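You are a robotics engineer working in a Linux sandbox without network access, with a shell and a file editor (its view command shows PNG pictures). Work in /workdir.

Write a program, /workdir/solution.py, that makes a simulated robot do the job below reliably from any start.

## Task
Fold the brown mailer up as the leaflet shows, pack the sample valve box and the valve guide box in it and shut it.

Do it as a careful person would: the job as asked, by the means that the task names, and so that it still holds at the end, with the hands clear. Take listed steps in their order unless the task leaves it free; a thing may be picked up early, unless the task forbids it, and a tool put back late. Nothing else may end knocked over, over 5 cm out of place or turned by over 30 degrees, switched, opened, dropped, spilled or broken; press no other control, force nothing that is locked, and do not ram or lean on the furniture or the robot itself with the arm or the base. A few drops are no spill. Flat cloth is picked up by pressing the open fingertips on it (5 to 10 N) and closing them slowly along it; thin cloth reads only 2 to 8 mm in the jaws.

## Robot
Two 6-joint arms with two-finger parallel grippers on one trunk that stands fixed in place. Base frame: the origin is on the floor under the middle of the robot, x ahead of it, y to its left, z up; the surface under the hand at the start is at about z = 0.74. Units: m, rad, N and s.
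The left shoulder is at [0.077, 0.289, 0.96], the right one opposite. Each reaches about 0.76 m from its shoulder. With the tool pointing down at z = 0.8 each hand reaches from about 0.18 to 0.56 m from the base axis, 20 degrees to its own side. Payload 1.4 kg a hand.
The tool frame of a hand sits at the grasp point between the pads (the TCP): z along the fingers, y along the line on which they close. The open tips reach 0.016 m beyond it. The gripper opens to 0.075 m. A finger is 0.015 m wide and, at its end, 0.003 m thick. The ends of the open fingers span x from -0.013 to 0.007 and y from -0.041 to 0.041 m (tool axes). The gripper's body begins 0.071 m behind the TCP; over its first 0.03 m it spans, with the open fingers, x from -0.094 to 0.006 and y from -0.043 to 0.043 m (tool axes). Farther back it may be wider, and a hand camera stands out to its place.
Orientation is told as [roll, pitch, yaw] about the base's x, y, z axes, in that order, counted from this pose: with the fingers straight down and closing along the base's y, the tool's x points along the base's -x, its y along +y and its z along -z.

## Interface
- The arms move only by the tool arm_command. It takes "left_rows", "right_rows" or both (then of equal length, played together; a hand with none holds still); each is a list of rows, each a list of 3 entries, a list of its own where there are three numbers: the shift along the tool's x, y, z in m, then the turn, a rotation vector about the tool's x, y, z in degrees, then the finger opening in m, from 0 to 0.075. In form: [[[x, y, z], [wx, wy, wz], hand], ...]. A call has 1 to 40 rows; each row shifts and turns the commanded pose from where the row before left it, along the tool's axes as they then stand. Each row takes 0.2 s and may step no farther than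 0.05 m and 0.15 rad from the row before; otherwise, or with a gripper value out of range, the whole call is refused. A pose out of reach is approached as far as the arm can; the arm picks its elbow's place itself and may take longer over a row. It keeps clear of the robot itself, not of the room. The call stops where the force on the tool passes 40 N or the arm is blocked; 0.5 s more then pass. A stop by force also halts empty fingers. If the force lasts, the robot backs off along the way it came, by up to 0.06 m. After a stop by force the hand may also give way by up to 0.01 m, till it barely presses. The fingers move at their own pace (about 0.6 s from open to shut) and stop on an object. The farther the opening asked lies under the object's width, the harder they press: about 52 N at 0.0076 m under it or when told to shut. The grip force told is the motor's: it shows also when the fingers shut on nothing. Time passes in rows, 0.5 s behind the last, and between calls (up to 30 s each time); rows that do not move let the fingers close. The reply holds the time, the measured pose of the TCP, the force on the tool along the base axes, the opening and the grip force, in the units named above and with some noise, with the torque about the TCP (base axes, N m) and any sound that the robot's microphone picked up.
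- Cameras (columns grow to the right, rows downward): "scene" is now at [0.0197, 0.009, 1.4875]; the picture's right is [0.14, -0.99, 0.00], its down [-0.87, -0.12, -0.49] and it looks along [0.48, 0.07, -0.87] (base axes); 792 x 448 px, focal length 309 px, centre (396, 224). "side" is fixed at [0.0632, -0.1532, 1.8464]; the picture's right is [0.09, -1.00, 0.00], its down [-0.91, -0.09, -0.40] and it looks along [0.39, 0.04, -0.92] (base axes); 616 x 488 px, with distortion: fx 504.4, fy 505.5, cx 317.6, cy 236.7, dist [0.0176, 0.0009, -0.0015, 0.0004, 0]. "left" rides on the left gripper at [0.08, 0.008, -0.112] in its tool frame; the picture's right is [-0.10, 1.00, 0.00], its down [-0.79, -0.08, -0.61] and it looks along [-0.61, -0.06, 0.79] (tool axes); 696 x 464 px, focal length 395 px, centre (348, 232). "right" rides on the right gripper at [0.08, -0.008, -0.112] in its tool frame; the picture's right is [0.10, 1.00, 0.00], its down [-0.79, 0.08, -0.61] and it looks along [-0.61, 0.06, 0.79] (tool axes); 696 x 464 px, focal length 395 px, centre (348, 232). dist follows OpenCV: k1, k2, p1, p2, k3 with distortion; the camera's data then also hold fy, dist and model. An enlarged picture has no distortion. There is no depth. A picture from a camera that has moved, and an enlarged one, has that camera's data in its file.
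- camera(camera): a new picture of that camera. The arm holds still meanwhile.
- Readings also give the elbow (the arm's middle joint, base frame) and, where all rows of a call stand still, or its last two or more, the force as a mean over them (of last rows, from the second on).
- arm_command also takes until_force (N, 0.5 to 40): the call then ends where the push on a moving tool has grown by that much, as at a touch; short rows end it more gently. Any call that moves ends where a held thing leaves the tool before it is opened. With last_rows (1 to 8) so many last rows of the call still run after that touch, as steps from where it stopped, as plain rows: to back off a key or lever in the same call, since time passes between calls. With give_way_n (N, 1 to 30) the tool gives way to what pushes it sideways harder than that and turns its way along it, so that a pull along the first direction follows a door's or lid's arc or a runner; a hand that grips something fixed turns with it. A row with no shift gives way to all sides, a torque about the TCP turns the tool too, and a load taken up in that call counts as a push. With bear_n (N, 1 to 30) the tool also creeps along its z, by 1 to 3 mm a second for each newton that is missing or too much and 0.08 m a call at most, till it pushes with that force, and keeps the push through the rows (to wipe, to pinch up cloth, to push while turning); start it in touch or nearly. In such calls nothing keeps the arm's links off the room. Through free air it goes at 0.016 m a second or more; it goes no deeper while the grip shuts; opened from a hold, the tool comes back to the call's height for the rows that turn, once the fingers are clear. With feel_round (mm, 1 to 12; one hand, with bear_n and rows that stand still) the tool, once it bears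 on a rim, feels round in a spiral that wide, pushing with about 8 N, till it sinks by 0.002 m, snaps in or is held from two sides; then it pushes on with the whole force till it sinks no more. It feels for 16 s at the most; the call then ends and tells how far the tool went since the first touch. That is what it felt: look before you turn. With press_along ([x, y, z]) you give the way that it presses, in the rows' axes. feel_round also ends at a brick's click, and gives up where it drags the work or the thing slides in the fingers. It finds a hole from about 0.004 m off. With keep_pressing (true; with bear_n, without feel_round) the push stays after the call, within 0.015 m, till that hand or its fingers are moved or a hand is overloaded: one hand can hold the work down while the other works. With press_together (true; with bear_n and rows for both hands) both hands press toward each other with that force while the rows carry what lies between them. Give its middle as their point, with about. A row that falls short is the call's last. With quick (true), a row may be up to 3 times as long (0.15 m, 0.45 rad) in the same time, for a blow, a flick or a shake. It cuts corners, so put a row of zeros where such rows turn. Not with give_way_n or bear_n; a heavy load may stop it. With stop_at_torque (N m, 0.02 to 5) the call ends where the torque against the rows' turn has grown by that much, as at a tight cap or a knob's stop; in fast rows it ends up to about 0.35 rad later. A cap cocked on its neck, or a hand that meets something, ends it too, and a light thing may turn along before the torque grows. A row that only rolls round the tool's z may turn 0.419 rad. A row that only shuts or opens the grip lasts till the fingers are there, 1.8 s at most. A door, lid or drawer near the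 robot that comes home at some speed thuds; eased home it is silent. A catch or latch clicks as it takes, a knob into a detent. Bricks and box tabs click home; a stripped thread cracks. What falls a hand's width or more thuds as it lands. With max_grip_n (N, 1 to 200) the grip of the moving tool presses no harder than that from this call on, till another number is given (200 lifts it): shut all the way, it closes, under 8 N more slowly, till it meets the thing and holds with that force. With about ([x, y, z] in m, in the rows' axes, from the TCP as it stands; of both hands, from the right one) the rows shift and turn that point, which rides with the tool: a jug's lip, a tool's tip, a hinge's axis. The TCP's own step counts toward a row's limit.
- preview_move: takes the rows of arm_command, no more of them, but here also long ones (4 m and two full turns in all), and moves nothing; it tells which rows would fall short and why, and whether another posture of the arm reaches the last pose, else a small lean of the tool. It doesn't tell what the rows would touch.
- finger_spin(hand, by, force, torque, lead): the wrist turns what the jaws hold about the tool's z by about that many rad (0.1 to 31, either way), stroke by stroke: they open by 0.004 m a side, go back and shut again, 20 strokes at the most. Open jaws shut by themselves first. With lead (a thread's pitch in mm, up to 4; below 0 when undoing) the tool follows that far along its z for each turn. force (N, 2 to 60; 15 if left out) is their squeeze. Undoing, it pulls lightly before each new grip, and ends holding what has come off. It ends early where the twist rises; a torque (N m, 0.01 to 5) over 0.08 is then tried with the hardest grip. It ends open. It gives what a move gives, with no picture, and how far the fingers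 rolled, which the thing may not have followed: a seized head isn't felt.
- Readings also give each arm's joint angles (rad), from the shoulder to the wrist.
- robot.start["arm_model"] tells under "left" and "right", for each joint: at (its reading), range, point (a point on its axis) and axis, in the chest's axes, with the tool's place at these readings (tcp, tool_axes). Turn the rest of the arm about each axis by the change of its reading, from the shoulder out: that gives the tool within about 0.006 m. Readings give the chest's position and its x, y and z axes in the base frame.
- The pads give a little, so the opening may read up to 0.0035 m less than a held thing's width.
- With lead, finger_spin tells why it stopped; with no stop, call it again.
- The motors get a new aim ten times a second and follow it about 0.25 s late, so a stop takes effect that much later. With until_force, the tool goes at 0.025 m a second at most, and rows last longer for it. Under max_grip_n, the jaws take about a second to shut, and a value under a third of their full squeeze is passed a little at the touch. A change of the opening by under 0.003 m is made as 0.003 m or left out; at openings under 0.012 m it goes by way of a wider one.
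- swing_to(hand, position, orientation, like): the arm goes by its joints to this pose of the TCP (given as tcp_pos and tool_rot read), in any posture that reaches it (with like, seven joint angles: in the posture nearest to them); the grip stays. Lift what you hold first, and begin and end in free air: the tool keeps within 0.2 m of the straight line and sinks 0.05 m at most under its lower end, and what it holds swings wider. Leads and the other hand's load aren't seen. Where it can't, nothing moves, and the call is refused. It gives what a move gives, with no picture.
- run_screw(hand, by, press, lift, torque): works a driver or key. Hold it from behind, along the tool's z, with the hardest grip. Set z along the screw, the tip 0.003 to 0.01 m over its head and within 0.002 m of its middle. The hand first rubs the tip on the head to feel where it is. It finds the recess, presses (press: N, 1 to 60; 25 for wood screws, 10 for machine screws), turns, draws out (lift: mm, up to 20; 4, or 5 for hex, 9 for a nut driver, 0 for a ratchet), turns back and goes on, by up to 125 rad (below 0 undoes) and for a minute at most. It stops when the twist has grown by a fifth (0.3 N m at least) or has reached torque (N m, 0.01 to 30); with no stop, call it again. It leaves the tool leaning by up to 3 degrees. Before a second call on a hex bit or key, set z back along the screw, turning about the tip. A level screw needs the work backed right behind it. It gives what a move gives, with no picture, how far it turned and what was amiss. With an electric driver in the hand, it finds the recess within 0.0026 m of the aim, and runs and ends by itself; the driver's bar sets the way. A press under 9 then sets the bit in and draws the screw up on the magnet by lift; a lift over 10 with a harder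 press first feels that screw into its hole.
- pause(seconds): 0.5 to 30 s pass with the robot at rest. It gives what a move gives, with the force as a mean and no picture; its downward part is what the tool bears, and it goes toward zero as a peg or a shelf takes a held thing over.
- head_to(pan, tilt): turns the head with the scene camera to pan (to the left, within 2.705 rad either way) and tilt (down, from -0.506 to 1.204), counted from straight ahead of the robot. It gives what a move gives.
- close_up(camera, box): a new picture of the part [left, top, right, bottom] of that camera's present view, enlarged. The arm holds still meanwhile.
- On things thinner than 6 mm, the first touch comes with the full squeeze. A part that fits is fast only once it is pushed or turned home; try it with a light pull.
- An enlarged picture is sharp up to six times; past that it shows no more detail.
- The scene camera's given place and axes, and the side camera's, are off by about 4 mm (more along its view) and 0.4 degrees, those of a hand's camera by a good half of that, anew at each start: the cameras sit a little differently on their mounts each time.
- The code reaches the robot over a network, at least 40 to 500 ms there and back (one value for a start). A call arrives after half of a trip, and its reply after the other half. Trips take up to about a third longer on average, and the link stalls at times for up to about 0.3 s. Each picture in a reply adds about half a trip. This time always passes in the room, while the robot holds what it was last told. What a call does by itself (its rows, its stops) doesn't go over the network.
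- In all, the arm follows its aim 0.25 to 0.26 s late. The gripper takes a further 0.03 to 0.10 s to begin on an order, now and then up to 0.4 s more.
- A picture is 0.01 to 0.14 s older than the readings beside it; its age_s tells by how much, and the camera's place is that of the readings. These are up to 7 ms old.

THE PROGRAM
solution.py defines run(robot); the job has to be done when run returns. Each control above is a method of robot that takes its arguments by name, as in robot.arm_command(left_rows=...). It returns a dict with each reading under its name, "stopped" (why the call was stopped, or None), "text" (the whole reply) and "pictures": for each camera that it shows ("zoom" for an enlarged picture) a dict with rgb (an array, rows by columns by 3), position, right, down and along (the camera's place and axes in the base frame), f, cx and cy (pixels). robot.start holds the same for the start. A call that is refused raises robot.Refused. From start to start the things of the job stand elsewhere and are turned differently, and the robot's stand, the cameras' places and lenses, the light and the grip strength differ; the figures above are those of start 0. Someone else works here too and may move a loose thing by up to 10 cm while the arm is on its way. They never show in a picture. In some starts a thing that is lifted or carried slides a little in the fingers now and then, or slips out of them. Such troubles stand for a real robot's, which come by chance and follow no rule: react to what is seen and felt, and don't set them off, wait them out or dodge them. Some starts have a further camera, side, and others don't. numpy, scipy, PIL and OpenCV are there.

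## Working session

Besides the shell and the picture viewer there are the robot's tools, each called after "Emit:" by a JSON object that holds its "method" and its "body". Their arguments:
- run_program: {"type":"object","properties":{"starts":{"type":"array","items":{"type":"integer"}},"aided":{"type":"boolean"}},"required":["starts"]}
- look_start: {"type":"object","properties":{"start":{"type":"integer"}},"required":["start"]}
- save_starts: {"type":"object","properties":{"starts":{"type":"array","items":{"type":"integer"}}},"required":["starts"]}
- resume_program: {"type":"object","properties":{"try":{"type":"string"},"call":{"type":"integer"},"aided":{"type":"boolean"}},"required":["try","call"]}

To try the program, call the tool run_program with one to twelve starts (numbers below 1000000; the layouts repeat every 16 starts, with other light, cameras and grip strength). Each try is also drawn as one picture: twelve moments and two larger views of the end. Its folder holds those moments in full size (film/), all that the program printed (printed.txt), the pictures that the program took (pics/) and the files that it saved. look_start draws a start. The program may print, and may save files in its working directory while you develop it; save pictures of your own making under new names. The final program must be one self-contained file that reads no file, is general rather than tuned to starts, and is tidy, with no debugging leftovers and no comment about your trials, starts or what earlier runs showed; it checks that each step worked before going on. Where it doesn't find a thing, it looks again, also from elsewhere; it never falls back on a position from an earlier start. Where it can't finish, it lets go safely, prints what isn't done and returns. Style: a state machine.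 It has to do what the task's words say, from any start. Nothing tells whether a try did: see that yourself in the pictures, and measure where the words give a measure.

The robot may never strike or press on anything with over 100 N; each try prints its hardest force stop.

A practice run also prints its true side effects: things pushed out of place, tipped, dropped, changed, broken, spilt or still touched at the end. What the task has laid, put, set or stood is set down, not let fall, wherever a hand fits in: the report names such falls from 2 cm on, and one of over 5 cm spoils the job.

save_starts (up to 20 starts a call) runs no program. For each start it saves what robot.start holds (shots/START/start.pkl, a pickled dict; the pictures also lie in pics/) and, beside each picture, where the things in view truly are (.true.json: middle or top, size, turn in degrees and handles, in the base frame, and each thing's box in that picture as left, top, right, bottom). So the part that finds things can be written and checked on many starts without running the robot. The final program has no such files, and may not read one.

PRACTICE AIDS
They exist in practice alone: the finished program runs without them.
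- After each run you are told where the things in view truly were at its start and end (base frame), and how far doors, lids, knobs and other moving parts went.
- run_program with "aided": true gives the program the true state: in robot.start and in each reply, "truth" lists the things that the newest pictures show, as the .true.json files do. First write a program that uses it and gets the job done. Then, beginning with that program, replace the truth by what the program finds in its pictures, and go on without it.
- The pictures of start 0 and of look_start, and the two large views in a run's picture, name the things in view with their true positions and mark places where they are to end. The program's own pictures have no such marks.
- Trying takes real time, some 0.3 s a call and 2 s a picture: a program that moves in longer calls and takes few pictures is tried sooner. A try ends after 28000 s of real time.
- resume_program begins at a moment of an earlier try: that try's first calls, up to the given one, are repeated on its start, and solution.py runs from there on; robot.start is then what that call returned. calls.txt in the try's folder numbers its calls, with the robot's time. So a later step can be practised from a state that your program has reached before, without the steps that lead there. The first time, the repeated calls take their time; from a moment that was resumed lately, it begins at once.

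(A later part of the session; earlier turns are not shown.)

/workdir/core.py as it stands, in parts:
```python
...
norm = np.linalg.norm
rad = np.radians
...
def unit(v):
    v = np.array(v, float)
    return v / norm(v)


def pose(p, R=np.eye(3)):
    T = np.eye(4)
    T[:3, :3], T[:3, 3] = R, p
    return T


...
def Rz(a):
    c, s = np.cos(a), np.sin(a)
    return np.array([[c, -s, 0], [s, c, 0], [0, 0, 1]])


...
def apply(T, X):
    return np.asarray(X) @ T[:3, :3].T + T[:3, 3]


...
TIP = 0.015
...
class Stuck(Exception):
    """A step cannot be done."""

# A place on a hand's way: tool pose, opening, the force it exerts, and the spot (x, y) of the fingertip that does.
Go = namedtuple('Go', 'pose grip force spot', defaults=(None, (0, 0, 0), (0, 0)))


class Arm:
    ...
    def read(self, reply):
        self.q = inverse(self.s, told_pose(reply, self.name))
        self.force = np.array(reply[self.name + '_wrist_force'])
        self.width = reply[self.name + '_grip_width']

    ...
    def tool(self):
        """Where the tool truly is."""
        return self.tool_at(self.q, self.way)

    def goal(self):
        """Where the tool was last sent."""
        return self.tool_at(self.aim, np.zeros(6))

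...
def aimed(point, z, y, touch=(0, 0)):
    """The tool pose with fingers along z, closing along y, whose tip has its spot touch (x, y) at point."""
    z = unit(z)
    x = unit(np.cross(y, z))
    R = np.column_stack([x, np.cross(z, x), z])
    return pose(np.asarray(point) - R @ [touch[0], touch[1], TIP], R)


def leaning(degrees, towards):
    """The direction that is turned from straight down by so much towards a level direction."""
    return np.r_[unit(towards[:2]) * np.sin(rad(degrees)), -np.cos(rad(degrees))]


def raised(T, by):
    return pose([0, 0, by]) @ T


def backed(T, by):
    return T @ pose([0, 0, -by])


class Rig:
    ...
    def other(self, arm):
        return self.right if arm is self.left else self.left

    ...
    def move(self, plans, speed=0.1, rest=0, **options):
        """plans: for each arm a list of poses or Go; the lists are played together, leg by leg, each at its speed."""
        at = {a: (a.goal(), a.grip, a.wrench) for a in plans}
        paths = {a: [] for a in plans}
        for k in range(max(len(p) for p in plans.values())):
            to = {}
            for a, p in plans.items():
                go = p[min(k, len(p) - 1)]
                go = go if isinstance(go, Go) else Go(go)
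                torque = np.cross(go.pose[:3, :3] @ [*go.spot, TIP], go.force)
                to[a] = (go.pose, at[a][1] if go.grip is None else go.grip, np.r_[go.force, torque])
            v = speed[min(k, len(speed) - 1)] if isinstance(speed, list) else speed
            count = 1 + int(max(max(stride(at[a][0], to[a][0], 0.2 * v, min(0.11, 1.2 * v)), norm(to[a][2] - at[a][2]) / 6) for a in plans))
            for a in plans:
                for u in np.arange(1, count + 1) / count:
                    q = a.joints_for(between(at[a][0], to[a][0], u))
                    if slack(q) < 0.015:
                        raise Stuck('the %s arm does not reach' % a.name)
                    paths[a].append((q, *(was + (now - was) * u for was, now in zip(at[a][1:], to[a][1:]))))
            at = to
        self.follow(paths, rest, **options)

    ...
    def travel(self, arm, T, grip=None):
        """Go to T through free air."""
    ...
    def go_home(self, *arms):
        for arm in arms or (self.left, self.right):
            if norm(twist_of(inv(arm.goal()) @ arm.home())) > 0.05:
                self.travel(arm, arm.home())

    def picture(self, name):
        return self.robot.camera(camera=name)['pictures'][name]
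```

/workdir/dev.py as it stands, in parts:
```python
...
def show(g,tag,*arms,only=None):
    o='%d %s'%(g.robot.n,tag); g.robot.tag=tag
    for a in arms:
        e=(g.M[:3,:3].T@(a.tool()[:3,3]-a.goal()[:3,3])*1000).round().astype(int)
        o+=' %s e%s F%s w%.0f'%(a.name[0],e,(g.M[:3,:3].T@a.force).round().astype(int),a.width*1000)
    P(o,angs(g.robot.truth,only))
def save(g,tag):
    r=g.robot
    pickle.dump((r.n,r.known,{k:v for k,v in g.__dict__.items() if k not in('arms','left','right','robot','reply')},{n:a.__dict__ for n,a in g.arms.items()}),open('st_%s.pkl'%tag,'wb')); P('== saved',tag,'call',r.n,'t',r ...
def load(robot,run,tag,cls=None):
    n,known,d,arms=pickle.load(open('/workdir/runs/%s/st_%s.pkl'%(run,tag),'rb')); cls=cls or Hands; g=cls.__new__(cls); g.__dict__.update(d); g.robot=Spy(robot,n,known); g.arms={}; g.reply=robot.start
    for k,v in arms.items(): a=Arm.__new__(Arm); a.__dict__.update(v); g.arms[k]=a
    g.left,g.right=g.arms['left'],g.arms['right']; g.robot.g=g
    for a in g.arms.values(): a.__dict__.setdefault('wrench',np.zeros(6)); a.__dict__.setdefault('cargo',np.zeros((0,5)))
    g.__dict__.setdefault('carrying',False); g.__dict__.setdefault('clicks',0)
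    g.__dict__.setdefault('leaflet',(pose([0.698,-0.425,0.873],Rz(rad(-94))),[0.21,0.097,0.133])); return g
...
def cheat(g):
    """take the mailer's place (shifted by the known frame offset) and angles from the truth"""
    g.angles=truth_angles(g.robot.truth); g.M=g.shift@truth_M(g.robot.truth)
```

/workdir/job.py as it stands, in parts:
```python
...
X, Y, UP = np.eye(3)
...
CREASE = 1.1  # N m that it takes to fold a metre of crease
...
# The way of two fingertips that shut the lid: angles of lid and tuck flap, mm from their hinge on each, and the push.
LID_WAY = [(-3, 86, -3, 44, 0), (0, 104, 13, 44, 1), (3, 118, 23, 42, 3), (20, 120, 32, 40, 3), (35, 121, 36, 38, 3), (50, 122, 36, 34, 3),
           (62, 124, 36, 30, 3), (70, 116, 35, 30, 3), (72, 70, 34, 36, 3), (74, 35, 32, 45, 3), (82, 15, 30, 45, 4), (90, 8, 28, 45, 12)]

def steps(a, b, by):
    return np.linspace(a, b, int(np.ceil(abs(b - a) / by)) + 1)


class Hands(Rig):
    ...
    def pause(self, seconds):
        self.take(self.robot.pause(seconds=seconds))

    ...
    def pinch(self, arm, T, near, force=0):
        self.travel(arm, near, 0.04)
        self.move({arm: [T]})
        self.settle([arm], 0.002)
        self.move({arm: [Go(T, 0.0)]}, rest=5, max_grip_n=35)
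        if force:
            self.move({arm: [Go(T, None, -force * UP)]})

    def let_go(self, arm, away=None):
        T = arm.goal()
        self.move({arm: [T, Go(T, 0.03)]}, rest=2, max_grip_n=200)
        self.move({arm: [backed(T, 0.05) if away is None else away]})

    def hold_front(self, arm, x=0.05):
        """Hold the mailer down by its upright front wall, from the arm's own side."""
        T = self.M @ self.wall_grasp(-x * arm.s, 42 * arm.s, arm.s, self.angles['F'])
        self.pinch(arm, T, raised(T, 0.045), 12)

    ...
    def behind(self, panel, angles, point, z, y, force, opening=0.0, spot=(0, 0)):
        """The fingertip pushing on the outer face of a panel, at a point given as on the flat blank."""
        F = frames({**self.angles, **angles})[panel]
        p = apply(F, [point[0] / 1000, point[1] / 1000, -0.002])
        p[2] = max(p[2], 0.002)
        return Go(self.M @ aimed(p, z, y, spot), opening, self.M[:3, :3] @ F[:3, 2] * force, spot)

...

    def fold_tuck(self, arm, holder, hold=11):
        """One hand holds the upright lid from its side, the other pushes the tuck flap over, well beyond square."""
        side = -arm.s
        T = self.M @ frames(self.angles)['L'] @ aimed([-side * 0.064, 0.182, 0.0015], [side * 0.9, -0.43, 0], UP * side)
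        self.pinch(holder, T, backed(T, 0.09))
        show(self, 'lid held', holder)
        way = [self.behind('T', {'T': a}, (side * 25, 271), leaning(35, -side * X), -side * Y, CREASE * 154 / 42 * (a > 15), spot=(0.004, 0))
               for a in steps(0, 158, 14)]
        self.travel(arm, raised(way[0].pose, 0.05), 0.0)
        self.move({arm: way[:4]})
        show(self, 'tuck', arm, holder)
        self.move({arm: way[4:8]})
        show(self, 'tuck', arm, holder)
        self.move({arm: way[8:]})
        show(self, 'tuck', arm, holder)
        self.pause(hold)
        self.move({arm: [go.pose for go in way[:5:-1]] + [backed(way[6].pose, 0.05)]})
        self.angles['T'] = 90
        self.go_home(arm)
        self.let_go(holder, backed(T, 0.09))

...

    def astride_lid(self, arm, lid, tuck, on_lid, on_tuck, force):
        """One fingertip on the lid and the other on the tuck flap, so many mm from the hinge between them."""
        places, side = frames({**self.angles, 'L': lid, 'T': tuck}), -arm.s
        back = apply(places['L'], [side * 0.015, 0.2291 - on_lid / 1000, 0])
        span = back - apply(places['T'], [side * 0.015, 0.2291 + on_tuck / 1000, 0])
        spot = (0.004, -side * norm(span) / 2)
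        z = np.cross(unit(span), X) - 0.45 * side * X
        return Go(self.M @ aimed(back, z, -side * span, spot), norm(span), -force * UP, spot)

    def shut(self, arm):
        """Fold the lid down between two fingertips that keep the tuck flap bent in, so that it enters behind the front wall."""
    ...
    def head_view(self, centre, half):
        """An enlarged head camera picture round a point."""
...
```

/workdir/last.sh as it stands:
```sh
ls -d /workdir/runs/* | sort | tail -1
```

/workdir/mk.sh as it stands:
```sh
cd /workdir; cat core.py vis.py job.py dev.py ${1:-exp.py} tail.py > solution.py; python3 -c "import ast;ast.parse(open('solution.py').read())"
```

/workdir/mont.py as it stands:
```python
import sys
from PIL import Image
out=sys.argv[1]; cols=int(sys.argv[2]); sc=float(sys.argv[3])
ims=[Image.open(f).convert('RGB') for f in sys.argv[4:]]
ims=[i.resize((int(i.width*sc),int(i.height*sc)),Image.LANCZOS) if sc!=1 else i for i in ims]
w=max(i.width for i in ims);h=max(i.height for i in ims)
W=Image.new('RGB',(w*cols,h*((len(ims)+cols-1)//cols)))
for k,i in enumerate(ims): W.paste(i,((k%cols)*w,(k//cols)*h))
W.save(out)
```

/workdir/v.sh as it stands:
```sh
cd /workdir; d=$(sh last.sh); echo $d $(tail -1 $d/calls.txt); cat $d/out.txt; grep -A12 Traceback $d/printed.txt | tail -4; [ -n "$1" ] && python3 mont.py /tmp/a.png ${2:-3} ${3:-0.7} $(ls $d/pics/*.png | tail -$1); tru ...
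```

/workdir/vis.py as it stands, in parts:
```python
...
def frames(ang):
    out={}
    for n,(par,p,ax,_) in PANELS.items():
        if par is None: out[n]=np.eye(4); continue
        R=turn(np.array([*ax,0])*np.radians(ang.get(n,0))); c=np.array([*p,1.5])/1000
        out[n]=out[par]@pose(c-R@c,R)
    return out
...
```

View /tmp/a.png

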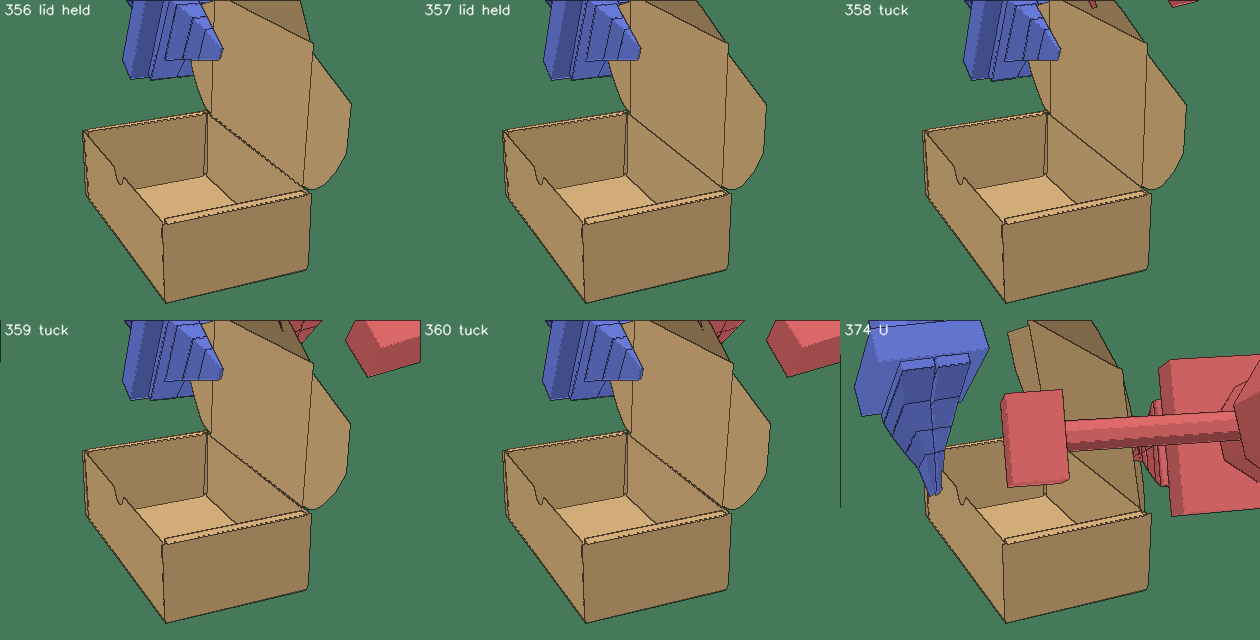

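```bash
cd /workdir; python3 - <<'E'
s=open('job.py').read()
a=s.index("    def fold_tuck("); b=s.index("    def astride_lid(")
new='''    def push_round(self, arm, way, most=7):
        """Push a panel along a way round its hinge; where the fingertip trails, push harder before going on."""
        extra = 0.0
        for go in way:
            normal = unit(go.force) if np.any(go.force) else np.zeros(3)
            for _ in range(4):
                self.move({arm: [go._replace(force=go.force + extra * normal)]})
                lag = normal @ (arm.goal() - arm.tool())[:3] @ [*go.spot, TIP, 1]
                show(self, 'x%.1f' % extra, arm, only=self.watch)
                extra, was = np.clip(extra + 200 * lag, 0, most), extra
                if lag < 0.004 or was == most:
                    break

    def hold_lid(self, arm):
        """Hold the upright lid from the arm's side, across its flat wing."""
        T = self.M @ frames(self.angles)['L'] @ aimed([-arm.s * 0.064, 0.182, 0.0015], [arm.s * 0.9, -0.43, 0], UP * arm.s)
        self.pinch(arm, T, backed(T, 0.09))

    def fold_tuck(self, arm, hold=11):
        """Push the tuck flap of the upright lid over, well beyond square."""
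        side = -arm.s
        way = [self.behind('T', {'T': a}, (side * 25, 273), leaning(35, -side * X), -side * Y, CREASE * 154 / 44 * (a > 15), spot=(0.004, 0))
               for a in steps(0, 154, 13)]
        self.travel(arm, raised(way[0].pose, 0.05), 0.0)
        self.push_round(arm, way)
        self.pause(hold)
        self.move({arm: [go.pose for go in way[:5:-1]] + [backed(way[6].pose, 0.05)]})
        self.angles['T'] = 90

    def fold_wing(self, arm, hold=11):
        """Push the lid's wing on the arm's side round its upright hinge, well beyond square; low down, so that the lid stays up."""
        side, wing, way = -arm.s, arm.name[0] + 'W', []
        for a in steps(-20, 154, 16):
            towards = Rz(-side * rad(np.interp(a, (60, 160), (15, 48)))) @ X * -side
            out, height = np.interp(a, (50, 90), (114, 124)), np.interp(a, (50, 90), (147, 168))
            way.append(self.behind(wing, {wing: a}, (side * out, height), leaning(62, towards), side * towards,
                                   CREASE * 100 / (out - 82) * (a > 0), spot=(np.interp(a, (20, 160), (0.006, -0.003)), 0)))
        self.travel(arm, pose(self.M[:3, 0] * side * 0.04) @ way[0].pose, 0.0)
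        self.push_round(arm, way, 4)
        self.pause(hold)
        self.move({arm: [go.pose for go in way[:5:-1]] + [backed(way[6].pose, 0.06)]})
        self.angles[wing] = 90

'''
s=s[:a]+new+s[b:]
s=s.replace("aimed([-arm.s * 0.064, 0.182, 0.0015], [arm.s * 0.9, -0.43, 0], UP * arm.s)","aimed([-arm.s * 0.064, 0.182, 0.0015], [arm.s * 0.9, -0.43, 0], UP * arm.s)")
open('job.py','w').write(s)
E
cat > exp.py <<'E'
def run(robot):
    g=load(robot,'048_start13','K2'); L,R=g.left,g.right; g.boxes={}
    def look(tag):
        g.go_home(); g.picture('scene'); cheat(g); show(g,tag,only=['L','T','lW','rW','B','F']); save(g,tag)
    g.watch=['L','T','lW','rW']
    g.hold_lid(L); g.fold_tuck(R); g.fold_wing(R); g.go_home(R); g.let_go(L,backed(L.goal(),0.09)); look('U')
    g.hold_front(R,-0.03); g.fold_wing(L); g.go_home(L); g.let_go(R); look('V')
    g.head_view(apply(g.M,[0,0,0.06]),0.2)
    g.shut(L); look('Z')
    g.head_view(apply(g.M,[0,0,0.06]),0.2)
E
sh mk.sh; python3 fake.py 13 5
```

```text
1109 hold_lid  l.body/lW=3 l.tip/L=-2 l.tip/lW=-2 l.finger/L=0 l.finger/lW=-2
1109 fold_tuck  r.tip/T=-3 r.finger/T=-7 r.body/T=-15 r.finger/L=3
1109 fold_wing  r.finger/rW=-3 r.tip/rW=-4
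1109 let_go  l.body/lW=3 l.tip/L=-2 l.tip/lW=-2 l.finger/L=0 l.finger/lW=-2
1110 hold_front  r.tip/F=-2 r.finger/F=-2
1110 fold_wing  l.tip/lW=-4 l.finger/lW=-2 r.finger/LEFT=5 r.body/LEFT=3
1110 let_go  r.tip/F=-2 r.finger/F=-2
1112 shut  l.tip/L=-4 l.tip/T=-4 l.finger/L=-2 l.finger/T=-9
dry run ok
```

```bash
cd /workdir; sed -i 's/hold_front(R,-0.03)/hold_front(R,0.01)/' exp.py; sh mk.sh; python3 fake.py 13 5 | grep 1110
```

```text
1110 hold_front  r.tip/F=-2 r.finger/F=-2
1110 fold_wing  l.tip/lW=-4 l.finger/lW=-2 r.finger/LEFT=11
1110 let_go  r.tip/F=-2 r.finger/F=-2
```

Emit:
{"method": "resume_program", "body": {"try": "runs/048_start13", "call": 351, "aided": true}}

```text
start 13: the program ran to its end; ended at 1157 s after 99 calls; force stops 0; side effects: none; picture: runs/049_start13/film.png
truly, at the start (base frame, m): brown mailer middle [0.356, -0.043, 0.741], turned -91.0 degrees; sample valve box middle [0.353, 0.221, 0.757], turned -167.0 degrees; brown mailer inside top [0.36, -0.043, 0.743], turned -91.0 degrees; valve guide box middle [0.416, -0.375, 0.75], turned 103.0 degrees; brown mailer left front ear middle [0.27, 0.073, 0.741], turned to -0.0 degrees (shut 90.0, open 0.0); brown mailer left outer wall middle [0.357, 0.082, 0.741], turned to -0.0 degrees (shut 90.0, open 0.0); brown mailer left wall top middle [0.357, 0.117, 0.741], turned to 0.0 degrees (shut 90.0, open 0.0); brown mailer left inner wall middle [0.358, 0.151, 0.741], turned to 0.0 degrees (shut 90.0, open 0.0); brown mailer right front ear middle [0.268, -0.157, 0.741], turned to -0.0 degrees (shut 90.0, open 0.0); brown mailer right outer wall middle [0.354, -0.168, 0.741], turned to -0.0 degrees (shut 90.0, open 0.0); brown mailer right wall top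 middle [0.354, -0.203, 0.741], turned to 0.0 degrees (shut 90.0, open 0.0); brown mailer front wall middle [0.268, -0.042, 0.741], turned to 0.0 degrees (shut 90.0, open 0.0); brown mailer right inner wall middle [0.354, -0.237, 0.741], turned to 0.0 degrees (shut 90.0, open 0.0); brown mailer left back ear middle [0.444, 0.071, 0.741], turned to 0.0 degrees (shut 90.0, open 0.0); brown mailer right back ear middle [0.441, -0.159, 0.741], turned to 0.0 degrees (shut 90.0, open 0.0); brown mailer back wall middle [0.444, -0.044, 0.741], turned to -0.0 degrees (shut 90.0, open 0.0)
truly, at the end (base frame, m): brown mailer middle [0.344, 0.003, 0.742], turned -88.0 degrees; sample valve box middle [0.321, -0.001, 0.76], turned 91.0 degrees; brown mailer inside top [0.348, 0.003, 0.743], turned -88.0 degrees; valve guide box middle [0.362, -0.024, 0.753], turned -91.0 degrees; brown mailer right lid wing middle [0.367, -0.101, 0.846], turned to -3.5 degrees (shut 90.0, open 0.0); brown mailer left lid wing middle [0.344, 0.085, 0.829], turned to 90.7 degrees (shut 90.0, open 0.0); brown mailer left wall top middle [0.341, 0.093, 0.805], turned to 89.3 degrees (shut 90.0, open 0.0)
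truly, parts that move: brown mailer left front ear turns from 90 (shut) to 0 (open) degrees: -0 at the start, -0 to -0 on the way, -0 at the end; brown mailer left outer wall turns from 90 (shut) to 0 (open) degrees: -0 at the start, -0 to 89.6 on the way, 89.6 at the end; brown mailer left wall top turns from 90 (shut) to 0 (open) degrees: 0 at the start, 0 to 89.5 on the way, 89.3 at the end; brown mailer left inner wall turns from 90 (shut) to 0 (open) degrees: 0 at the start, 0 to 90 on the way, 90 at the end; brown mailer right front ear turns from 90 (shut) to 0 (open) degrees: -0 at the start, -0 to -0 on the way, -0 at the end; brown mailer right outer wall turns from 90 (shut) to 0 (open) degrees: -0 at the start, -0 to 89.6 on the way, 89.6 at the end; brown mailer right wall top turns from 90 (shut) to 0 (open) degrees: 0 at the start, 0 to 95.7 on the way, 94.9 at the end; brown mailer front wall turns from 90 (shut) to 0 (open) degrees: 0 at the start, 0 to 91.1 on the way, 89.7 at the end
```

```bash
cd /workdir; sh v.sh 4 2 0.6
```

```text
/workdir/runs/049_start13 450 1157.3 s close_up
358 x0.0 r e[ 1 -1 -2] F[-2  4  0] w0 T=17 M(372 0 1)-88/0
359 x0.0 r e[ 1 -1 -2] F[-2  4  1] w0 T=17 M(372 0 1)-88/0
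360 x0.0 r e[  2 -12  -6] F[-1  4  2] w0 T=32 M(369 -1 1)-89/0
361 x0.0 r e[ 2 -6 -3] F[-2  6  4] w0 T=36 M(370 -1 1)-89/0
362 x0.0 r e[ 2 -1  0] F[1 4 4] w0 T=40 M(370 -1 1)-89/0
363 x0.0 r e[2 7 3] F[0 4 5] w0 T=42 M(370 -1 1)-89/0
364 x1.2 r e[2 5 1] F[1 4 5] w0 T=45 M(370 -1 1)-89/0
365 x1.9 r e[ 1 12  2] F[0 5 7] w0 T=51 M(370 -1 1)-89/0
366 x2.9 r e[ 2 11  2] F[0 4 7] w0 T=51 M(370 -1 1)-89/0
367 x3.9 r e[ 2 11  1] F[1 3 7] w0 T=52 M(370 -1 1)-89/0
368 x4.7 r e[ 2 23  3] F[0 4 7] w0 T=46 M(370 -1 1)-89/0
369 x5.5 r e[ 2 24  2] F[1 3 7] w0 T=44 M(370 -1 1)-89/0
370 x6.0 r e[ 2 33  4] F[ 1  4 11] w0 T=28 M(369 -1 1)-89/0
371 x5.5 r e[ 5 38 -1] F[-1  1  5] w0 T=32 lW=2 M(369 -1 1)-90/0
372 x2.0 r e[ 3 34  7] F[-1  1  3] w0 T=32 lW=2 M(369 -1 1)-89/0
373 x0.0 r e[ 2 29 12] F[ 2 -3  3] w0 T=33 lW=2 M(369 -2 0)-89/0
374 x0.0 r e[ 2 27 18] F[ 1 -3  5] w0 T=35 M(370 -1 1)-88/0
378 x0.0 r e[ 0 -3 -2] F[0 0 0] w0 T=26 M(366 -4 1)-89/0
379 x0.0 r e[ 0 -1 -2] F[ 0  2 -1] w0 T=26 M(366 -4 1)-89/0
380 x0.0 r e[ -3 -12  -3] F[-1  1  0] w0 T=26 rW=11 M(366 -4 1)-90/0
381 x0.0 r e[-1 -7 -2] F[2 4 0] w0 L=-2 T=26 lW=2 rW=12 M(364 -3 1)-90/1
382 x0.0 r e[ 3 -1 -3] F[ 3  4 -2] w0 L=-2 T=26 lW=2 rW=14 M(362 -2 1)-91/0
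383 x0.2 r e[ 3  5 -3] F[ 3  3 -2] w0 L=-3 T=26 lW=3 rW=16 M(360 -1 1)-91/0
384 x1.3 r e[ 2  3 -3] F[ 3  4 -1] w0 L=-3 T=26 lW=3 rW=16 M(358 -1 1)-92/0
385 x1.9 r e[ 3  7 -2] F[ 3  4 -2] w0 L=-4 T=26 lW=4 rW=21 M(355 -1 3)-93/1
386 x2.9 r e[ 2  6 -2] F[ 3  3 -1] w0 L=-4 T=26 lW=4 rW=20 M(354 0 3)-94/1
387 x3.8 r e[ 0  6 -1] F[ 5  5 -2] w0 L=-4 T=26 lW=4 rW=20 M(353 0 3)-94/1
388 x4.0 r e[ 4 13  1] F[ 5  6 -3] w0 L=-4 T=26 lW=5 rW=25 M(352 0 4)-95/2
389 x4.0 r e[ 8 21  3] F[ 7  4 -1] w0 L=-4 T=26 lW=4 rW=34 M(357 4 3)-94/2
390 x4.0 r e[17 27  2] F[ 7  4 -4] w0 L=-3 T=26 lW=3 rW=44 M(363 6 3)-91/2
391 x4.0 r e[23 30  2] F[ 7  2 -2] w0 L=-3 T=26 lW=2 rW=53 M(369 8 2)-89/1
392 x2.7 r e[29 28 -2] F[8 0 0] w0 L=-2 T=26 rW=61 M(372 11 1)-87/0
399 U B=90 F=90 T=26 rW=34 M(361 -3 0)-90/0
== saved U call 399 t 1042.8
408 x0.0 l e[ 0 -3 -5] F[-1  1 -1] w0 T=26 rW=34 M(362 -3 0)-89/0
409 x0.0 l e[ 0 -2 -5] F[1 2 0] w0 T=26 lW=2 rW=34 M(362 -3 0)-89/0
410 x0.0 l e[ 2 -7 -3] F[0 3 0] w0 L=3 T=26 lW=12 rW=34 M(362 -3 1)-89/1
411 x0.0 l e[ 1 -3 -2] F[-2  3 -1] w0 L=3 T=26 lW=18 rW=34 M(362 -3 2)-89/2
412 x0.0 l e[1 1 2] F[-2  5  0] w0 L=4 T=26 lW=27 rW=34 M(362 -3 2)-89/2
413 x0.0 l e[0 5 1] F[-2  5  0] w0 L=4 T=26 lW=40 rW=34 M(362 -3 2)-89/2
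414 x0.7 l e[0 5 0] F[-3  3 -3] w0 L=4 T=26 lW=66 rW=34 M(362 -3 2)-89/1
415 x0.9 l e[ 4 -2 -1] F[-2  1 -2] w0 T=26 lW=96 rW=34 M(362 -3 0)-89/0
416 x0.2 l e[2 0 0] F[ 0  1 -1] w0 T=26 lW=110 rW=34 M(362 -3 0)-89/0
417 x0.0 l e[2 2 1] F[-1  0  1] w0 T=26 lW=124 rW=34 M(362 -3 0)-89/0
418 x0.0 l e[1 3 2] F[-1  0  0] w0 L=-3 T=26 lW=138 rW=34 M(362 -3 0)-89/0
419 x0.0 l e[-2  3 -1] F[-1 -2  1] w0 L=-4 T=26 lW=151 rW=34 M(362 -3 0)-89/0
426 V B=89 F=90 T=26 lW=91 rW=34 M(362 -3 0)-89/0
== saved V call 426 t 1108.2
433 lid0 l e[-3  0 -8] F[1 2 0] w45 T=26 lW=91 rW=34 M(362 -3 0)-89/0
434 lid3 l e[ -5  -2 -10] F[2 2 1] w39 L=4 T=27 lW=91 rW=34 M(361 -3 0)-89/0
435 lid20 l e[-4  7 -1] F[1 3 4] w39 L=10 T=27 lW=91 rW=34 M(361 -3 0)-89/0
436 lid35 l e[-3 11  7] F[1 3 5] w40 L=18 T=29 lW=91 rW=34 M(361 -3 0)-89/0
437 lid50 l e[-2 14 13] F[0 1 8] w38 L=28 T=31 lW=91 rW=32 M(363 -3 1)-87/0
438 lid62 l e[-3 21 21] F[ 1  1 11] w38 L=31 T=41 lW=91 rW=28 M(365 -3 2)-86/1
439 lid70 l e[ 2 22 25] F[-2  0 10] w40 L=35 T=48 lW=91 rW=19 M(363 -4 1)-86/0
440 lid72 l e[ 7 21 17] F[-1  1  6] w59 L=41 T=33 lW=91 rW=12 M(362 -5 1)-86/0
441 lid74 l e[ 7 24 13] F[-3 -1  7] w73 L=44 T=16 lW=91 rW=7 M(361 -6 0)-86/0
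442 lid82 l e[ 8 27 20] F[-4 -2 12] w74 L=46 T=9 lW=91 rW=6 M(361 -6 1)-86/0
  ~ 443 stopped in row 2 (left hand) the held thing left the tool; the commanded pose is now the measured o
444 lid90 l e[-3 -4 -3] F[-1  2 15] w73 L=89 T=-60 lW=91 rW=-26 M(344 3 0)-88/0
449 Z B=91 F=90 L=55 T=-34 lW=91 rW=-4 M(344 3 1)-88/0
== saved Z call 449 t 1156.9
```

```bash
cd /workdir; python3 - <<'E'
s=open('core.py').read()
s=s.replace("""# A place on a hand's way: tool pose, opening, the force it exerts, and the spot (x, y) of the fingertip that does.
Go = namedtuple('Go', 'pose grip force spot', defaults=(None, (0, 0, 0), (0, 0)))
""","""# A place on a hand's way: tool pose, opening, the force it exerts, the spot (x, y) of the fingertip that does, and a further torque.
Go = namedtuple('Go', 'pose grip force spot torque', defaults=(None, (0, 0, 0), (0, 0), (0, 0, 0)))
""")
s=s.replace("torque = np.cross(go.pose[:3, :3] @ [*go.spot, TIP], go.force)","torque = np.cross(go.pose[:3, :3] @ [*go.spot, TIP], go.force) + go.torque")
open('core.py','w').write(s)
s=open('job.py').read()
a=s.index("    def push_round("); b=s.index("    def hold_lid(")
s=s[:a]+'''    def push_round(self, arm, way, free, hold=11):
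        """Push a panel round its hinge till it stops, keep it there, and come back.

        The way has a place for each few degrees, the first `free` of them short of the panel. The fingertip's measured
        place tells how far the panel has got and whether the push suffices. The other hand takes the reaction."""
        holder = self.other(arm)
        held, bearing = holder.goal(), holder.wrench[:3]
        tips = [apply(go.pose, [*go.spot, TIP]) for go in way]
        last, at, gain, stalls = len(way) - 1, free, 0.7, 0
        self.move({arm: [go.pose for go in way[:free]]})
        while at < last and stalls < (2 if at > 0.86 * last else 6):
            goal, force = min(at + 4, last), gain * way[at].force
            reaction = Go(held, None, bearing - force, torque=np.cross(apply(held, [0, 0, TIP]) - tips[at], force))
            self.move({arm: [way[goal]._replace(force=force)], holder: [reaction]})
            tip = apply(arm.tool(), [*way[goal].spot, TIP])
            now = min(range(max(free, at - 6), min(at + 12, last) + 1), key=lambda k: abs(unit(way[k].force) @ (tip - tips[k])))
            show(self, 'g%.1f k%d r%.0f' % (gain, now, 1000 * norm(tip - tips[now])), arm, holder, only=self.watch)
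            gain = np.clip(gain + 0.1 * (goal - 1 - now), 0.5, 1.8)
            at, stalls = max(at, now), (stalls + 1) * (now <= at)
        if at > 0.8 * last:
            self.pause(hold)
        back = way[at:last // 2:-3] or [way[at]]
        self.move({arm: [go.pose for go in back] + [backed(back[-1].pose, 0.06)], holder: [Go(held, None, bearing)]})
        if at <= 0.8 * last:
            raise Stuck('a flap jams')

'''+s[b:]
a=s.index("    def fold_tuck("); b=s.index("    def astride_lid(")
s=s[:a]+'''    def fold_tuck(self, arm):
        """Push the tuck flap of the upright lid over, well beyond square."""
        side = -arm.s
        way = [self.behind('T', {'T': a}, (side * 15, 273), leaning(35, -side * X), -side * Y, 1.4 * CREASE * 154 / 44, spot=(0.004, 0))
               for a in steps(0, 164, 4)]
        self.travel(arm, raised(way[0].pose, 0.05), 0.0)
        self.push_round(arm, way, 4)
        self.angles['T'] = 90

    def fold_wing(self, arm):
        """Push the lid's wing on the arm's side round its upright hinge, well beyond square; low down, so that the lid stays up."""
        side, wing, way = -arm.s, arm.name[0] + 'W', []
        for a in steps(-20, 160, 4):
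            towards = Rz(-side * rad(np.interp(a, (60, 160), (15, 48)))) @ X * -side
            way.append(self.behind(wing, {wing: a}, (side * 124, 166), leaning(62, towards), side * towards, 1.2 * CREASE * 100 / 42,
                                   spot=(np.interp(a, (20, 160), (0.006, -0.003)), 0)))
        self.travel(arm, pose(self.M[:3, 0] * side * 0.04) @ way[0].pose, 0.0)
        self.push_round(arm, way, 5)
        self.angles[wing] = 90

'''+s[b:]
open('job.py','w').write(s)
E
sh mk.sh; python3 fake.py 13 5
```

```text
1117 hold_lid  l.body/lW=3 l.tip/L=-2 l.tip/lW=-2 l.finger/L=0 l.finger/lW=-2
1117 fold_tuck  r.tip/T=-2 l.tip/L=-2 l.tip/lW=-2 l.finger/L=0 l.finger/lW=-2 l.body/lW=3 r.finger/T=-8 r.body/T=-15 r.finger/L=-3 r.motor/T=2
1117 fold_wing  r.tip/rW=-4 r.finger/rW=3 l.tip/L=-2 l.tip/lW=-2 l.finger/L=0 l.finger/lW=-2 l.body/lW=3
1117 let_go  l.body/lW=3 l.tip/L=-2 l.tip/lW=-2 l.finger/L=0 l.finger/lW=-2
1118 hold_front  r.tip/F=-2 r.finger/F=-2
1118 fold_wing  l.tip/lW=-3 l.finger/lW=3 r.tip/F=-2 r.finger/F=-2 r.finger/LEFT=7
1118 let_go  r.tip/F=-2 r.finger/F=-2
1120 shut  l.tip/L=-4 l.tip/T=-4 l.finger/L=-2 l.finger/T=-9
dry run ok
```

Emit:
{"method": "resume_program", "body": {"try": "runs/048_start13", "call": 351, "aided": true}}

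```text
start 13: the program ran to its end; ended at 1150 s after 93 calls; force stops 0; side effects: none; picture: runs/050_start13/film.png
truly, at the start (base frame, m): brown mailer middle [0.356, -0.043, 0.741], turned -91.0 degrees; sample valve box middle [0.353, 0.221, 0.757], turned -167.0 degrees; brown mailer inside top [0.36, -0.043, 0.743], turned -91.0 degrees; valve guide box middle [0.416, -0.375, 0.75], turned 103.0 degrees; brown mailer left front ear middle [0.27, 0.073, 0.741], turned to -0.0 degrees (shut 90.0, open 0.0); brown mailer left outer wall middle [0.357, 0.082, 0.741], turned to -0.0 degrees (shut 90.0, open 0.0); brown mailer left wall top middle [0.357, 0.117, 0.741], turned to 0.0 degrees (shut 90.0, open 0.0); brown mailer left inner wall middle [0.358, 0.151, 0.741], turned to 0.0 degrees (shut 90.0, open 0.0); brown mailer right front ear middle [0.268, -0.157, 0.741], turned to -0.0 degrees (shut 90.0, open 0.0); brown mailer right outer wall middle [0.354, -0.168, 0.741], turned to -0.0 degrees (shut 90.0, open 0.0); brown mailer right wall top middle [0.354, -0.203, 0.741], turned to 0.0 degrees (shut 90.0, open 0.0); brown mailer front wall middle [0.268, -0.042, 0.741], turned to 0.0 degrees (shut 90.0, open 0.0); brown mailer right inner wall middle [0.354, -0.237, 0.741], turned to 0.0 degrees (shut 90.0, open 0.0); brown mailer left back ear middle [0.444, 0.071, 0.741], turned to 0.0 degrees (shut 90.0, open 0.0); brown mailer right back ear middle [0.441, -0.159, 0.741], turned to 0.0 degrees (shut 90.0, open 0.0); brown mailer back wall middle [0.444, -0.044, 0.741], turned to -0.0 degrees (shut 90.0, open 0.0)
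truly, at the end (base frame, m): brown mailer middle [0.373, 0.001, 0.741], turned -87.0 degrees; sample valve box middle [0.352, -0.006, 0.76], turned 93.0 degrees; brown mailer inside top [0.377, 0.001, 0.743], turned -87.0 degrees; valve guide box middle [0.395, -0.028, 0.753], turned -87.0 degrees
truly, parts that move: brown mailer left front ear turns from 90 (shut) to 0 (open) degrees: -0 at the start, -0 to -0 on the way, -0 at the end; brown mailer left outer wall turns from 90 (shut) to 0 (open) degrees: -0 at the start, -0 to 89.6 on the way, 89.6 at the end; brown mailer left wall top turns from 90 (shut) to 0 (open) degrees: 0 at the start, 0 to 89.5 on the way, 89.3 at the end; brown mailer left inner wall turns from 90 (shut) to 0 (open) degrees: 0 at the start, 0 to 90 on the way, 90 at the end; brown mailer right front ear turns from 90 (shut) to 0 (open) degrees: -0 at the start, -0 to -0 on the way, -0 at the end; brown mailer right outer wall turns from 90 (shut) to 0 (open) degrees: -0 at the start, -0 to 89.6 on the way, 89.6 at the end; brown mailer right wall top turns from 90 (shut) to 0 (open) degrees: 0 at the start, 0 to 88.9 on the way, 88.7 at the end; brown mailer front wall turns from 90 (shut) to 0 (open) degrees: 0 at the start, 0 to 90.7 on the way, 89.4 at the end
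```

```bash
cd /workdir; sh v.sh
```

```text
/workdir/runs/050_start13 444 1149.8 s close_up
357 g0.7 k11 r5 r e[ 3 -9 -1] F[0 5 1] w0 l e[-2  2 -3] F[ 0 -3  1] w2 T=38 M(373 0 0)-88/0
358 g0.5 k12 r1 r e[1 4 7] F[0 4 4] w0 l e[-1  1 -2] F[-2 -3  0] w2 T=42 M(373 0 0)-88/0
359 g0.7 k14 r2 r e[0 2 4] F[0 3 6] w0 l e[-1  1 -2] F[-1 -4 -2] w2 T=49 M(373 0 0)-88/0
360 g0.8 k18 r1 r e[ 0 -1  1] F[0 4 4] w0 l e[-1  1 -2] F[-1 -3 -2] w2 T=64 M(373 0 0)-88/0
361 g0.7 k22 r1 r e[ 0 -1  1] F[0 3 5] w0 l e[-1  1 -1] F[-2 -2 -3] w2 T=81 M(373 0 1)-88/0
362 g0.6 k25 r1 r e[1 0 2] F[1 0 5] w0 l e[ 1  0 -2] F[-2 -1 -2] w2 T=98 M(373 0 1)-88/0
363 g0.6 k29 r3 r e[2 2 1] F[1 0 6] w0 l e[ 1  0 -2] F[-1 -1 -2] w2 T=114 M(373 0 1)-88/0
364 g0.5 k33 r3 r e[ 1 -2 -1] F[-1 -1  4] w0 l e[ 1  0 -2] F[ 0  0 -2] w2 T=131 M(373 -1 1)-88/0
365 g0.5 k37 r3 r e[ 1 -2 -1] F[ 0 -3  1] w0 l e[ 1 -1 -2] F[ 0  1 -2] w2 T=146 M(373 -1 1)-87/0
366 g0.5 k40 r3 r e[ 1 -2 -1] F[ 0 -6  1] w0 l e[ 2 -1 -2] F[0 1 0] w2 T=161 M(373 -2 1)-87/0
367 g0.5 k41 r2 r e[ 1 -1  0] F[ 0 -4  1] w0 l e[ 2 -1 -2] F[0 3 0] w2 T=161 M(373 -2 0)-87/0
372 g0.7 k10 r2 r e[-1 -3 -2] F[ 0  4 -2] w0 l e[ 0  3 -3] F[-1  0  2] w2 T=98 lW=2 rW=15 M(373 -1 1)-89/0
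373 g0.5 k12 r3 r e[ 4  4 -2] F[ 2  3 -1] w0 l e[ 0  1 -3] F[-2 -1  3] w2 T=98 lW=2 rW=20 M(371 -1 0)-89/0
374 g0.6 k14 r2 r e[ 3  4 -1] F[ 2  3 -1] w0 l e[ 1  1 -3] F[-2 -3  1] w2 T=98 lW=2 rW=31 M(371 -1 0)-89/0
375 g0.7 k17 r3 r e[ 2  1 -3] F[ 2  3 -1] w0 l e[ 1  1 -3] F[-2 -3  1] w2 T=98 lW=2 rW=44 M(371 -1 0)-89/0
376 g0.7 k21 r2 r e[ 1 -1 -2] F[ 2  3 -1] w0 l e[ 2  0 -3] F[-3 -2  2] w2 T=98 lW=2 rW=63 M(371 -1 0)-89/0
377 g0.6 k25 r4 r e[ 0 -3 -3] F[2 1 0] w0 l e[ 3  0 -3] F[-3  0  1] w2 T=98 lW=2 rW=84 M(371 -2 0)-89/0
378 g0.5 k29 r4 r e[-1 -3 -2] F[ 3  0 -1] w0 l e[ 3  0 -3] F[-2  0  2] w2 T=98 lW=2 rW=100 M(371 -2 0)-89/0
379 g0.5 k33 r3 r e[ 0 -3 -1] F[ 1  2 -1] w0 l e[ 3 -1 -2] F[-1  2  1] w2 T=98 rW=115 M(371 -2 0)-89/0
380 g0.5 k36 r4 r e[ 0 -3 -2] F[ 2  0 -1] w0 l e[ 3 -1 -3] F[-1  0  1] w2 T=98 rW=129 M(371 -2 0)-88/0
381 g0.5 k39 r3 r e[ 0 -2 -1] F[ 1  0 -1] w0 l e[ 3 -1 -2] F[-3  1  1] w2 T=98 rW=142 M(371 -2 0)-88/0
382 g0.5 k43 r2 r e[ 0 -2 -1] F[ 0 -1  2] w0 l e[ 3 -1 -3] F[-1  3  2] w2 T=98 rW=155 M(372 -2 0)-88/0
383 g0.5 k44 r3 r e[ 0 -1 -3] F[ 1 -1  1] w0 l e[ 3 -2 -2] F[0 1 2] w2 T=98 rW=162 M(371 -3 0)-88/0
384 g0.5 k45 r3 r e[ 1 -1 -3] F[ 1 -1  1] w0 l e[ 3 -2 -3] F[-1  2  1] w2 T=98 rW=163 M(371 -3 0)-88/0
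391 U B=90 F=90 T=98 rW=98 M(371 -3 0)-88/0
== saved U call 391 t 1036.7
401 g0.7 k10 r5 l e[ 1 -3 -5] F[-1  4 -2] w0 r e[ 3  3 -3] F[ 1 -2 14] w3 L=4 T=98 lW=11 rW=98 M(372 -2 1)-87/0
402 g0.5 k12 r3 l e[-2  4 -3] F[-1  4 -2] w0 r e[ 3  2 -3] F[ 1 -1 14] w3 L=5 T=98 lW=18 rW=98 M(372 -2 1)-87/0
403 g0.6 k15 r2 l e[-1  4 -2] F[-1  3 -1] w0 r e[ 2  1 -3] F[ 2 -3 16] w3 L=7 T=98 lW=26 rW=98 M(372 -2 1)-87/1
404 g0.6 k17 r3 l e[-2  5 -1] F[-2  4  0] w0 r e[ 2  1 -3] F[ 1  0 14] w3 L=8 T=98 lW=36 rW=98 M(372 -2 1)-87/1
405 g0.7 k20 r2 l e[-1  3 -1] F[-2  3  0] w0 r e[ 3  2 -3] F[ 1 -2 13] w3 L=8 T=98 lW=52 rW=98 M(371 -2 1)-87/1
406 g0.7 k24 r4 l e[-1 -1 -3] F[-2  1 -1] w0 r e[ 2  1 -3] F[ 1 -1 14] w3 L=4 T=98 lW=74 rW=98 M(372 -2 1)-87/0
407 g0.6 k28 r5 l e[ 0 -3 -4] F[-1  0  0] w0 r e[ 1  1 -3] F[ 3  0 14] w3 T=98 lW=93 rW=98 M(372 -2 0)-87/0
408 g0.5 k32 r4 l e[-1 -2 -3] F[-1  1 -1] w0 r e[ 1  1 -3] F[ 1  1 16] w3 T=98 lW=107 rW=98 M(372 -2 0)-87/0
409 g0.5 k36 r3 l e[ 0 -2 -3] F[ 0  1 -1] w0 r e[ 1  0 -3] F[ 1  1 14] w3 T=98 lW=122 rW=98 M(372 -2 0)-87/0
410 g0.5 k39 r3 l e[-1 -1 -2] F[ 0 -1  1] w0 r e[ 1  0 -3] F[ 2  0 13] w3 L=-2 T=98 lW=134 rW=98 M(372 -2 0)-87/0
411 g0.5 k43 r3 l e[-1  0 -3] F[-2 -3  1] w0 r e[ 1  0 -3] F[ 1  1 14] w3 L=-2 T=98 lW=146 rW=98 M(372 -2 0)-87/0
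412 g0.5 k45 r3 l e[-1  0 -3] F[-2  0  1] w0 r e[ 2 -1 -3] F[ 2  1 15] w3 L=-3 T=98 lW=155 rW=98 M(372 -2 0)-87/0
420 V B=89 F=90 T=98 lW=93 rW=98 M(372 -2 0)-87/0
== saved V call 420 t 1103.7
426 lid0 l e[ 0  0 -5] F[2 3 2] w45 L=2 T=111 lW=93 rW=98 M(372 -2 0)-87/0
427 lid3 l e[-2 -9 -4] F[0 0 5] w39 L=10 T=116 lW=93 rW=98 M(372 -2 0)-87/0
428 lid20 l e[-1 -1  5] F[0 1 6] w40 L=16 T=116 lW=93 rW=98 M(372 -2 0)-87/0
  ~ 429 stopped in row 3 (left hand) the held thing left the tool; the commanded pose is now the measured o
430 lid35 l e[-2 -5  0] F[-2 -4  6] w39 L=36 T=116 lW=93 rW=98 M(373 -2 0)-88/0
  ~ 431 stopped in row 2 (left hand) the held thing left the tool; the commanded pose is now the measured o
432 lid50 l e[-3 -6 -4] F[2 1 1] w37 L=56 T=107 lW=93 rW=98 M(379 -2 0)-89/0
433 lid62 l e[-3 -5 -5] F[2 0 2] w34 L=67 T=110 lW=93 rW=98 M(379 -2 0)-89/0
434 lid70 l e[-3 -3 -4] F[0 1 3] w37 L=74 T=104 lW=93 rW=98 M(379 -2 0)-89/0
435 lid72 l e[-3  1 -3] F[-1  1  1] w60 L=74 T=102 lW=93 rW=98 M(379 -2 0)-89/0
436 lid74 l e[-3  2 -4] F[-2  0  2] w74 L=75 T=101 lW=93 rW=98 M(376 -1 0)-88/0
437 lid82 l e[-4  1 -6] F[-2  0  2] w74 L=85 T=97 lW=93 rW=98 M(376 -1 0)-88/0
438 lid90 l e[-9 -5 -5] F[ 1  1 15] w74 L=92 T=97 lW=93 rW=98 M(373 1 0)-87/0
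443 Z B=91 F=89 L=70 T=103 lW=93 rW=98 M(373 1 0)-87/0
== saved Z call 443 t 1149.3
```

```bash
cd /workdir
python3 - <<'E'
s=open('job.py').read()
a=s.index("LID_WAY = "); b=s.index("def steps(")
s=s[:a]+'''LID_WAY = [(-3, 86, -3, 44, 0), (0, 102, 12, 44, 2), (8, 108, 22, 42, 3), (20, 105, 34, 40, 3), (35, 98, 50, 38, 3), (46, 96, 64, 38, 3),
           (50, 118, 64, 38, 3), (58, 120, 64, 36, 3), (66, 116, 64, 34, 3), (70, 96, 62, 34, 2), (74, 45, 36, 42, 3), (82, 20, 30, 45, 4),
           (90, 8, 28, 45, 9)]


'''+s[b:]
s=s.replace("for a in steps(0, 164, 4)]","for a in steps(0, 124, 4)]")
open('job.py','w').write(s)
E
sed -i "s/show(self, 'g%.1f k%d r%.0f' % (gain, now, 1000 \* norm(tip - tips\[now\])), arm, holder, only=self.watch)/pass/" job.py
sed -i "s/        if at > 0.8 \* last:/        show(self, 'peak', arm, holder, only=self.watch)\n&/" job.py
sh mk.sh; python3 fake.py 13 5 | tail -2
```

```text
1122 shut  l.tip/L=-2 l.tip/T=-4 l.finger/L=-7 l.finger/T=-8 l.body/L=4 l.body/T=-15
dry run ok
```

Emit:
{"method": "resume_program", "body": {"try": "runs/048_start13", "call": 351, "aided": true}}

```text
start 13: the program ran to its end; ended at 1151 s after 90 calls; force stops 0; side effects: none; picture: runs/051_start13/film.png
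truly, at the start (base frame, m): brown mailer middle [0.356, -0.043, 0.741], turned -91.0 degrees; sample valve box middle [0.353, 0.221, 0.757], turned -167.0 degrees; brown mailer inside top [0.36, -0.043, 0.743], turned -91.0 degrees; valve guide box middle [0.416, -0.375, 0.75], turned 103.0 degrees; brown mailer left front ear middle [0.27, 0.073, 0.741], turned to -0.0 degrees (shut 90.0, open 0.0); brown mailer left outer wall middle [0.357, 0.082, 0.741], turned to -0.0 degrees (shut 90.0, open 0.0); brown mailer left wall top middle [0.357, 0.117, 0.741], turned to 0.0 degrees (shut 90.0, open 0.0); brown mailer left inner wall middle [0.358, 0.151, 0.741], turned to 0.0 degrees (shut 90.0, open 0.0); brown mailer right front ear middle [0.268, -0.157, 0.741], turned to -0.0 degrees (shut 90.0, open 0.0); brown mailer right outer wall middle [0.354, -0.168, 0.741], turned to -0.0 degrees (shut 90.0, open 0.0); brown mailer right wall top middle [0.354, -0.203, 0.741], turned to 0.0 degrees (shut 90.0, open 0.0); brown mailer front wall middle [0.268, -0.042, 0.741], turned to 0.0 degrees (shut 90.0, open 0.0); brown mailer right inner wall middle [0.354, -0.237, 0.741], turned to 0.0 degrees (shut 90.0, open 0.0); brown mailer left back ear middle [0.444, 0.071, 0.741], turned to 0.0 degrees (shut 90.0, open 0.0); brown mailer right back ear middle [0.441, -0.159, 0.741], turned to 0.0 degrees (shut 90.0, open 0.0); brown mailer back wall middle [0.444, -0.044, 0.741], turned to -0.0 degrees (shut 90.0, open 0.0)
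truly, at the end (base frame, m): brown mailer middle [0.33, 0.019, 0.741], turned -99.0 degrees; sample valve box middle [0.313, 0.017, 0.76], turned 82.0 degrees; brown mailer inside top [0.334, 0.018, 0.743], turned -99.0 degrees; valve guide box middle [0.349, -0.014, 0.753], turned -98.0 degrees; brown mailer left lid wing middle [0.377, 0.099, 0.859], turned to 77.6 degrees (shut 90.0, open 0.0); brown mailer left wall top middle [0.345, 0.108, 0.805], turned to 89.3 degrees (shut 90.0, open 0.0); brown mailer left outer wall middle [0.345, 0.111, 0.773], turned to 89.6 degrees (shut 90.0, open 0.0)
truly, parts that move: brown mailer left front ear turns from 90 (shut) to 0 (open) degrees: -0 at the start, -0 to -0 on the way, -0 at the end; brown mailer left outer wall turns from 90 (shut) to 0 (open) degrees: -0 at the start, -0 to 89.6 on the way, 89.6 at the end; brown mailer left wall top turns from 90 (shut) to 0 (open) degrees: 0 at the start, 0 to 89.5 on the way, 89.3 at the end; brown mailer left inner wall turns from 90 (shut) to 0 (open) degrees: 0 at the start, 0 to 90 on the way, 90 at the end; brown mailer right front ear turns from 90 (shut) to 0 (open) degrees: -0 at the start, -0 to -0 on the way, -0 at the end; brown mailer right outer wall turns from 90 (shut) to 0 (open) degrees: -0 at the start, -0 to 89.6 on the way, 89.6 at the end; brown mailer right wall top turns from 90 (shut) to 0 (open) degrees: 0 at the start, 0 to 88.9 on the way, 88.8 at the end; brown mailer front wall turns from 90 (shut) to 0 (open) degrees: 0 at the start, 0 to 90.9 on the way, 89.6 at the end
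```

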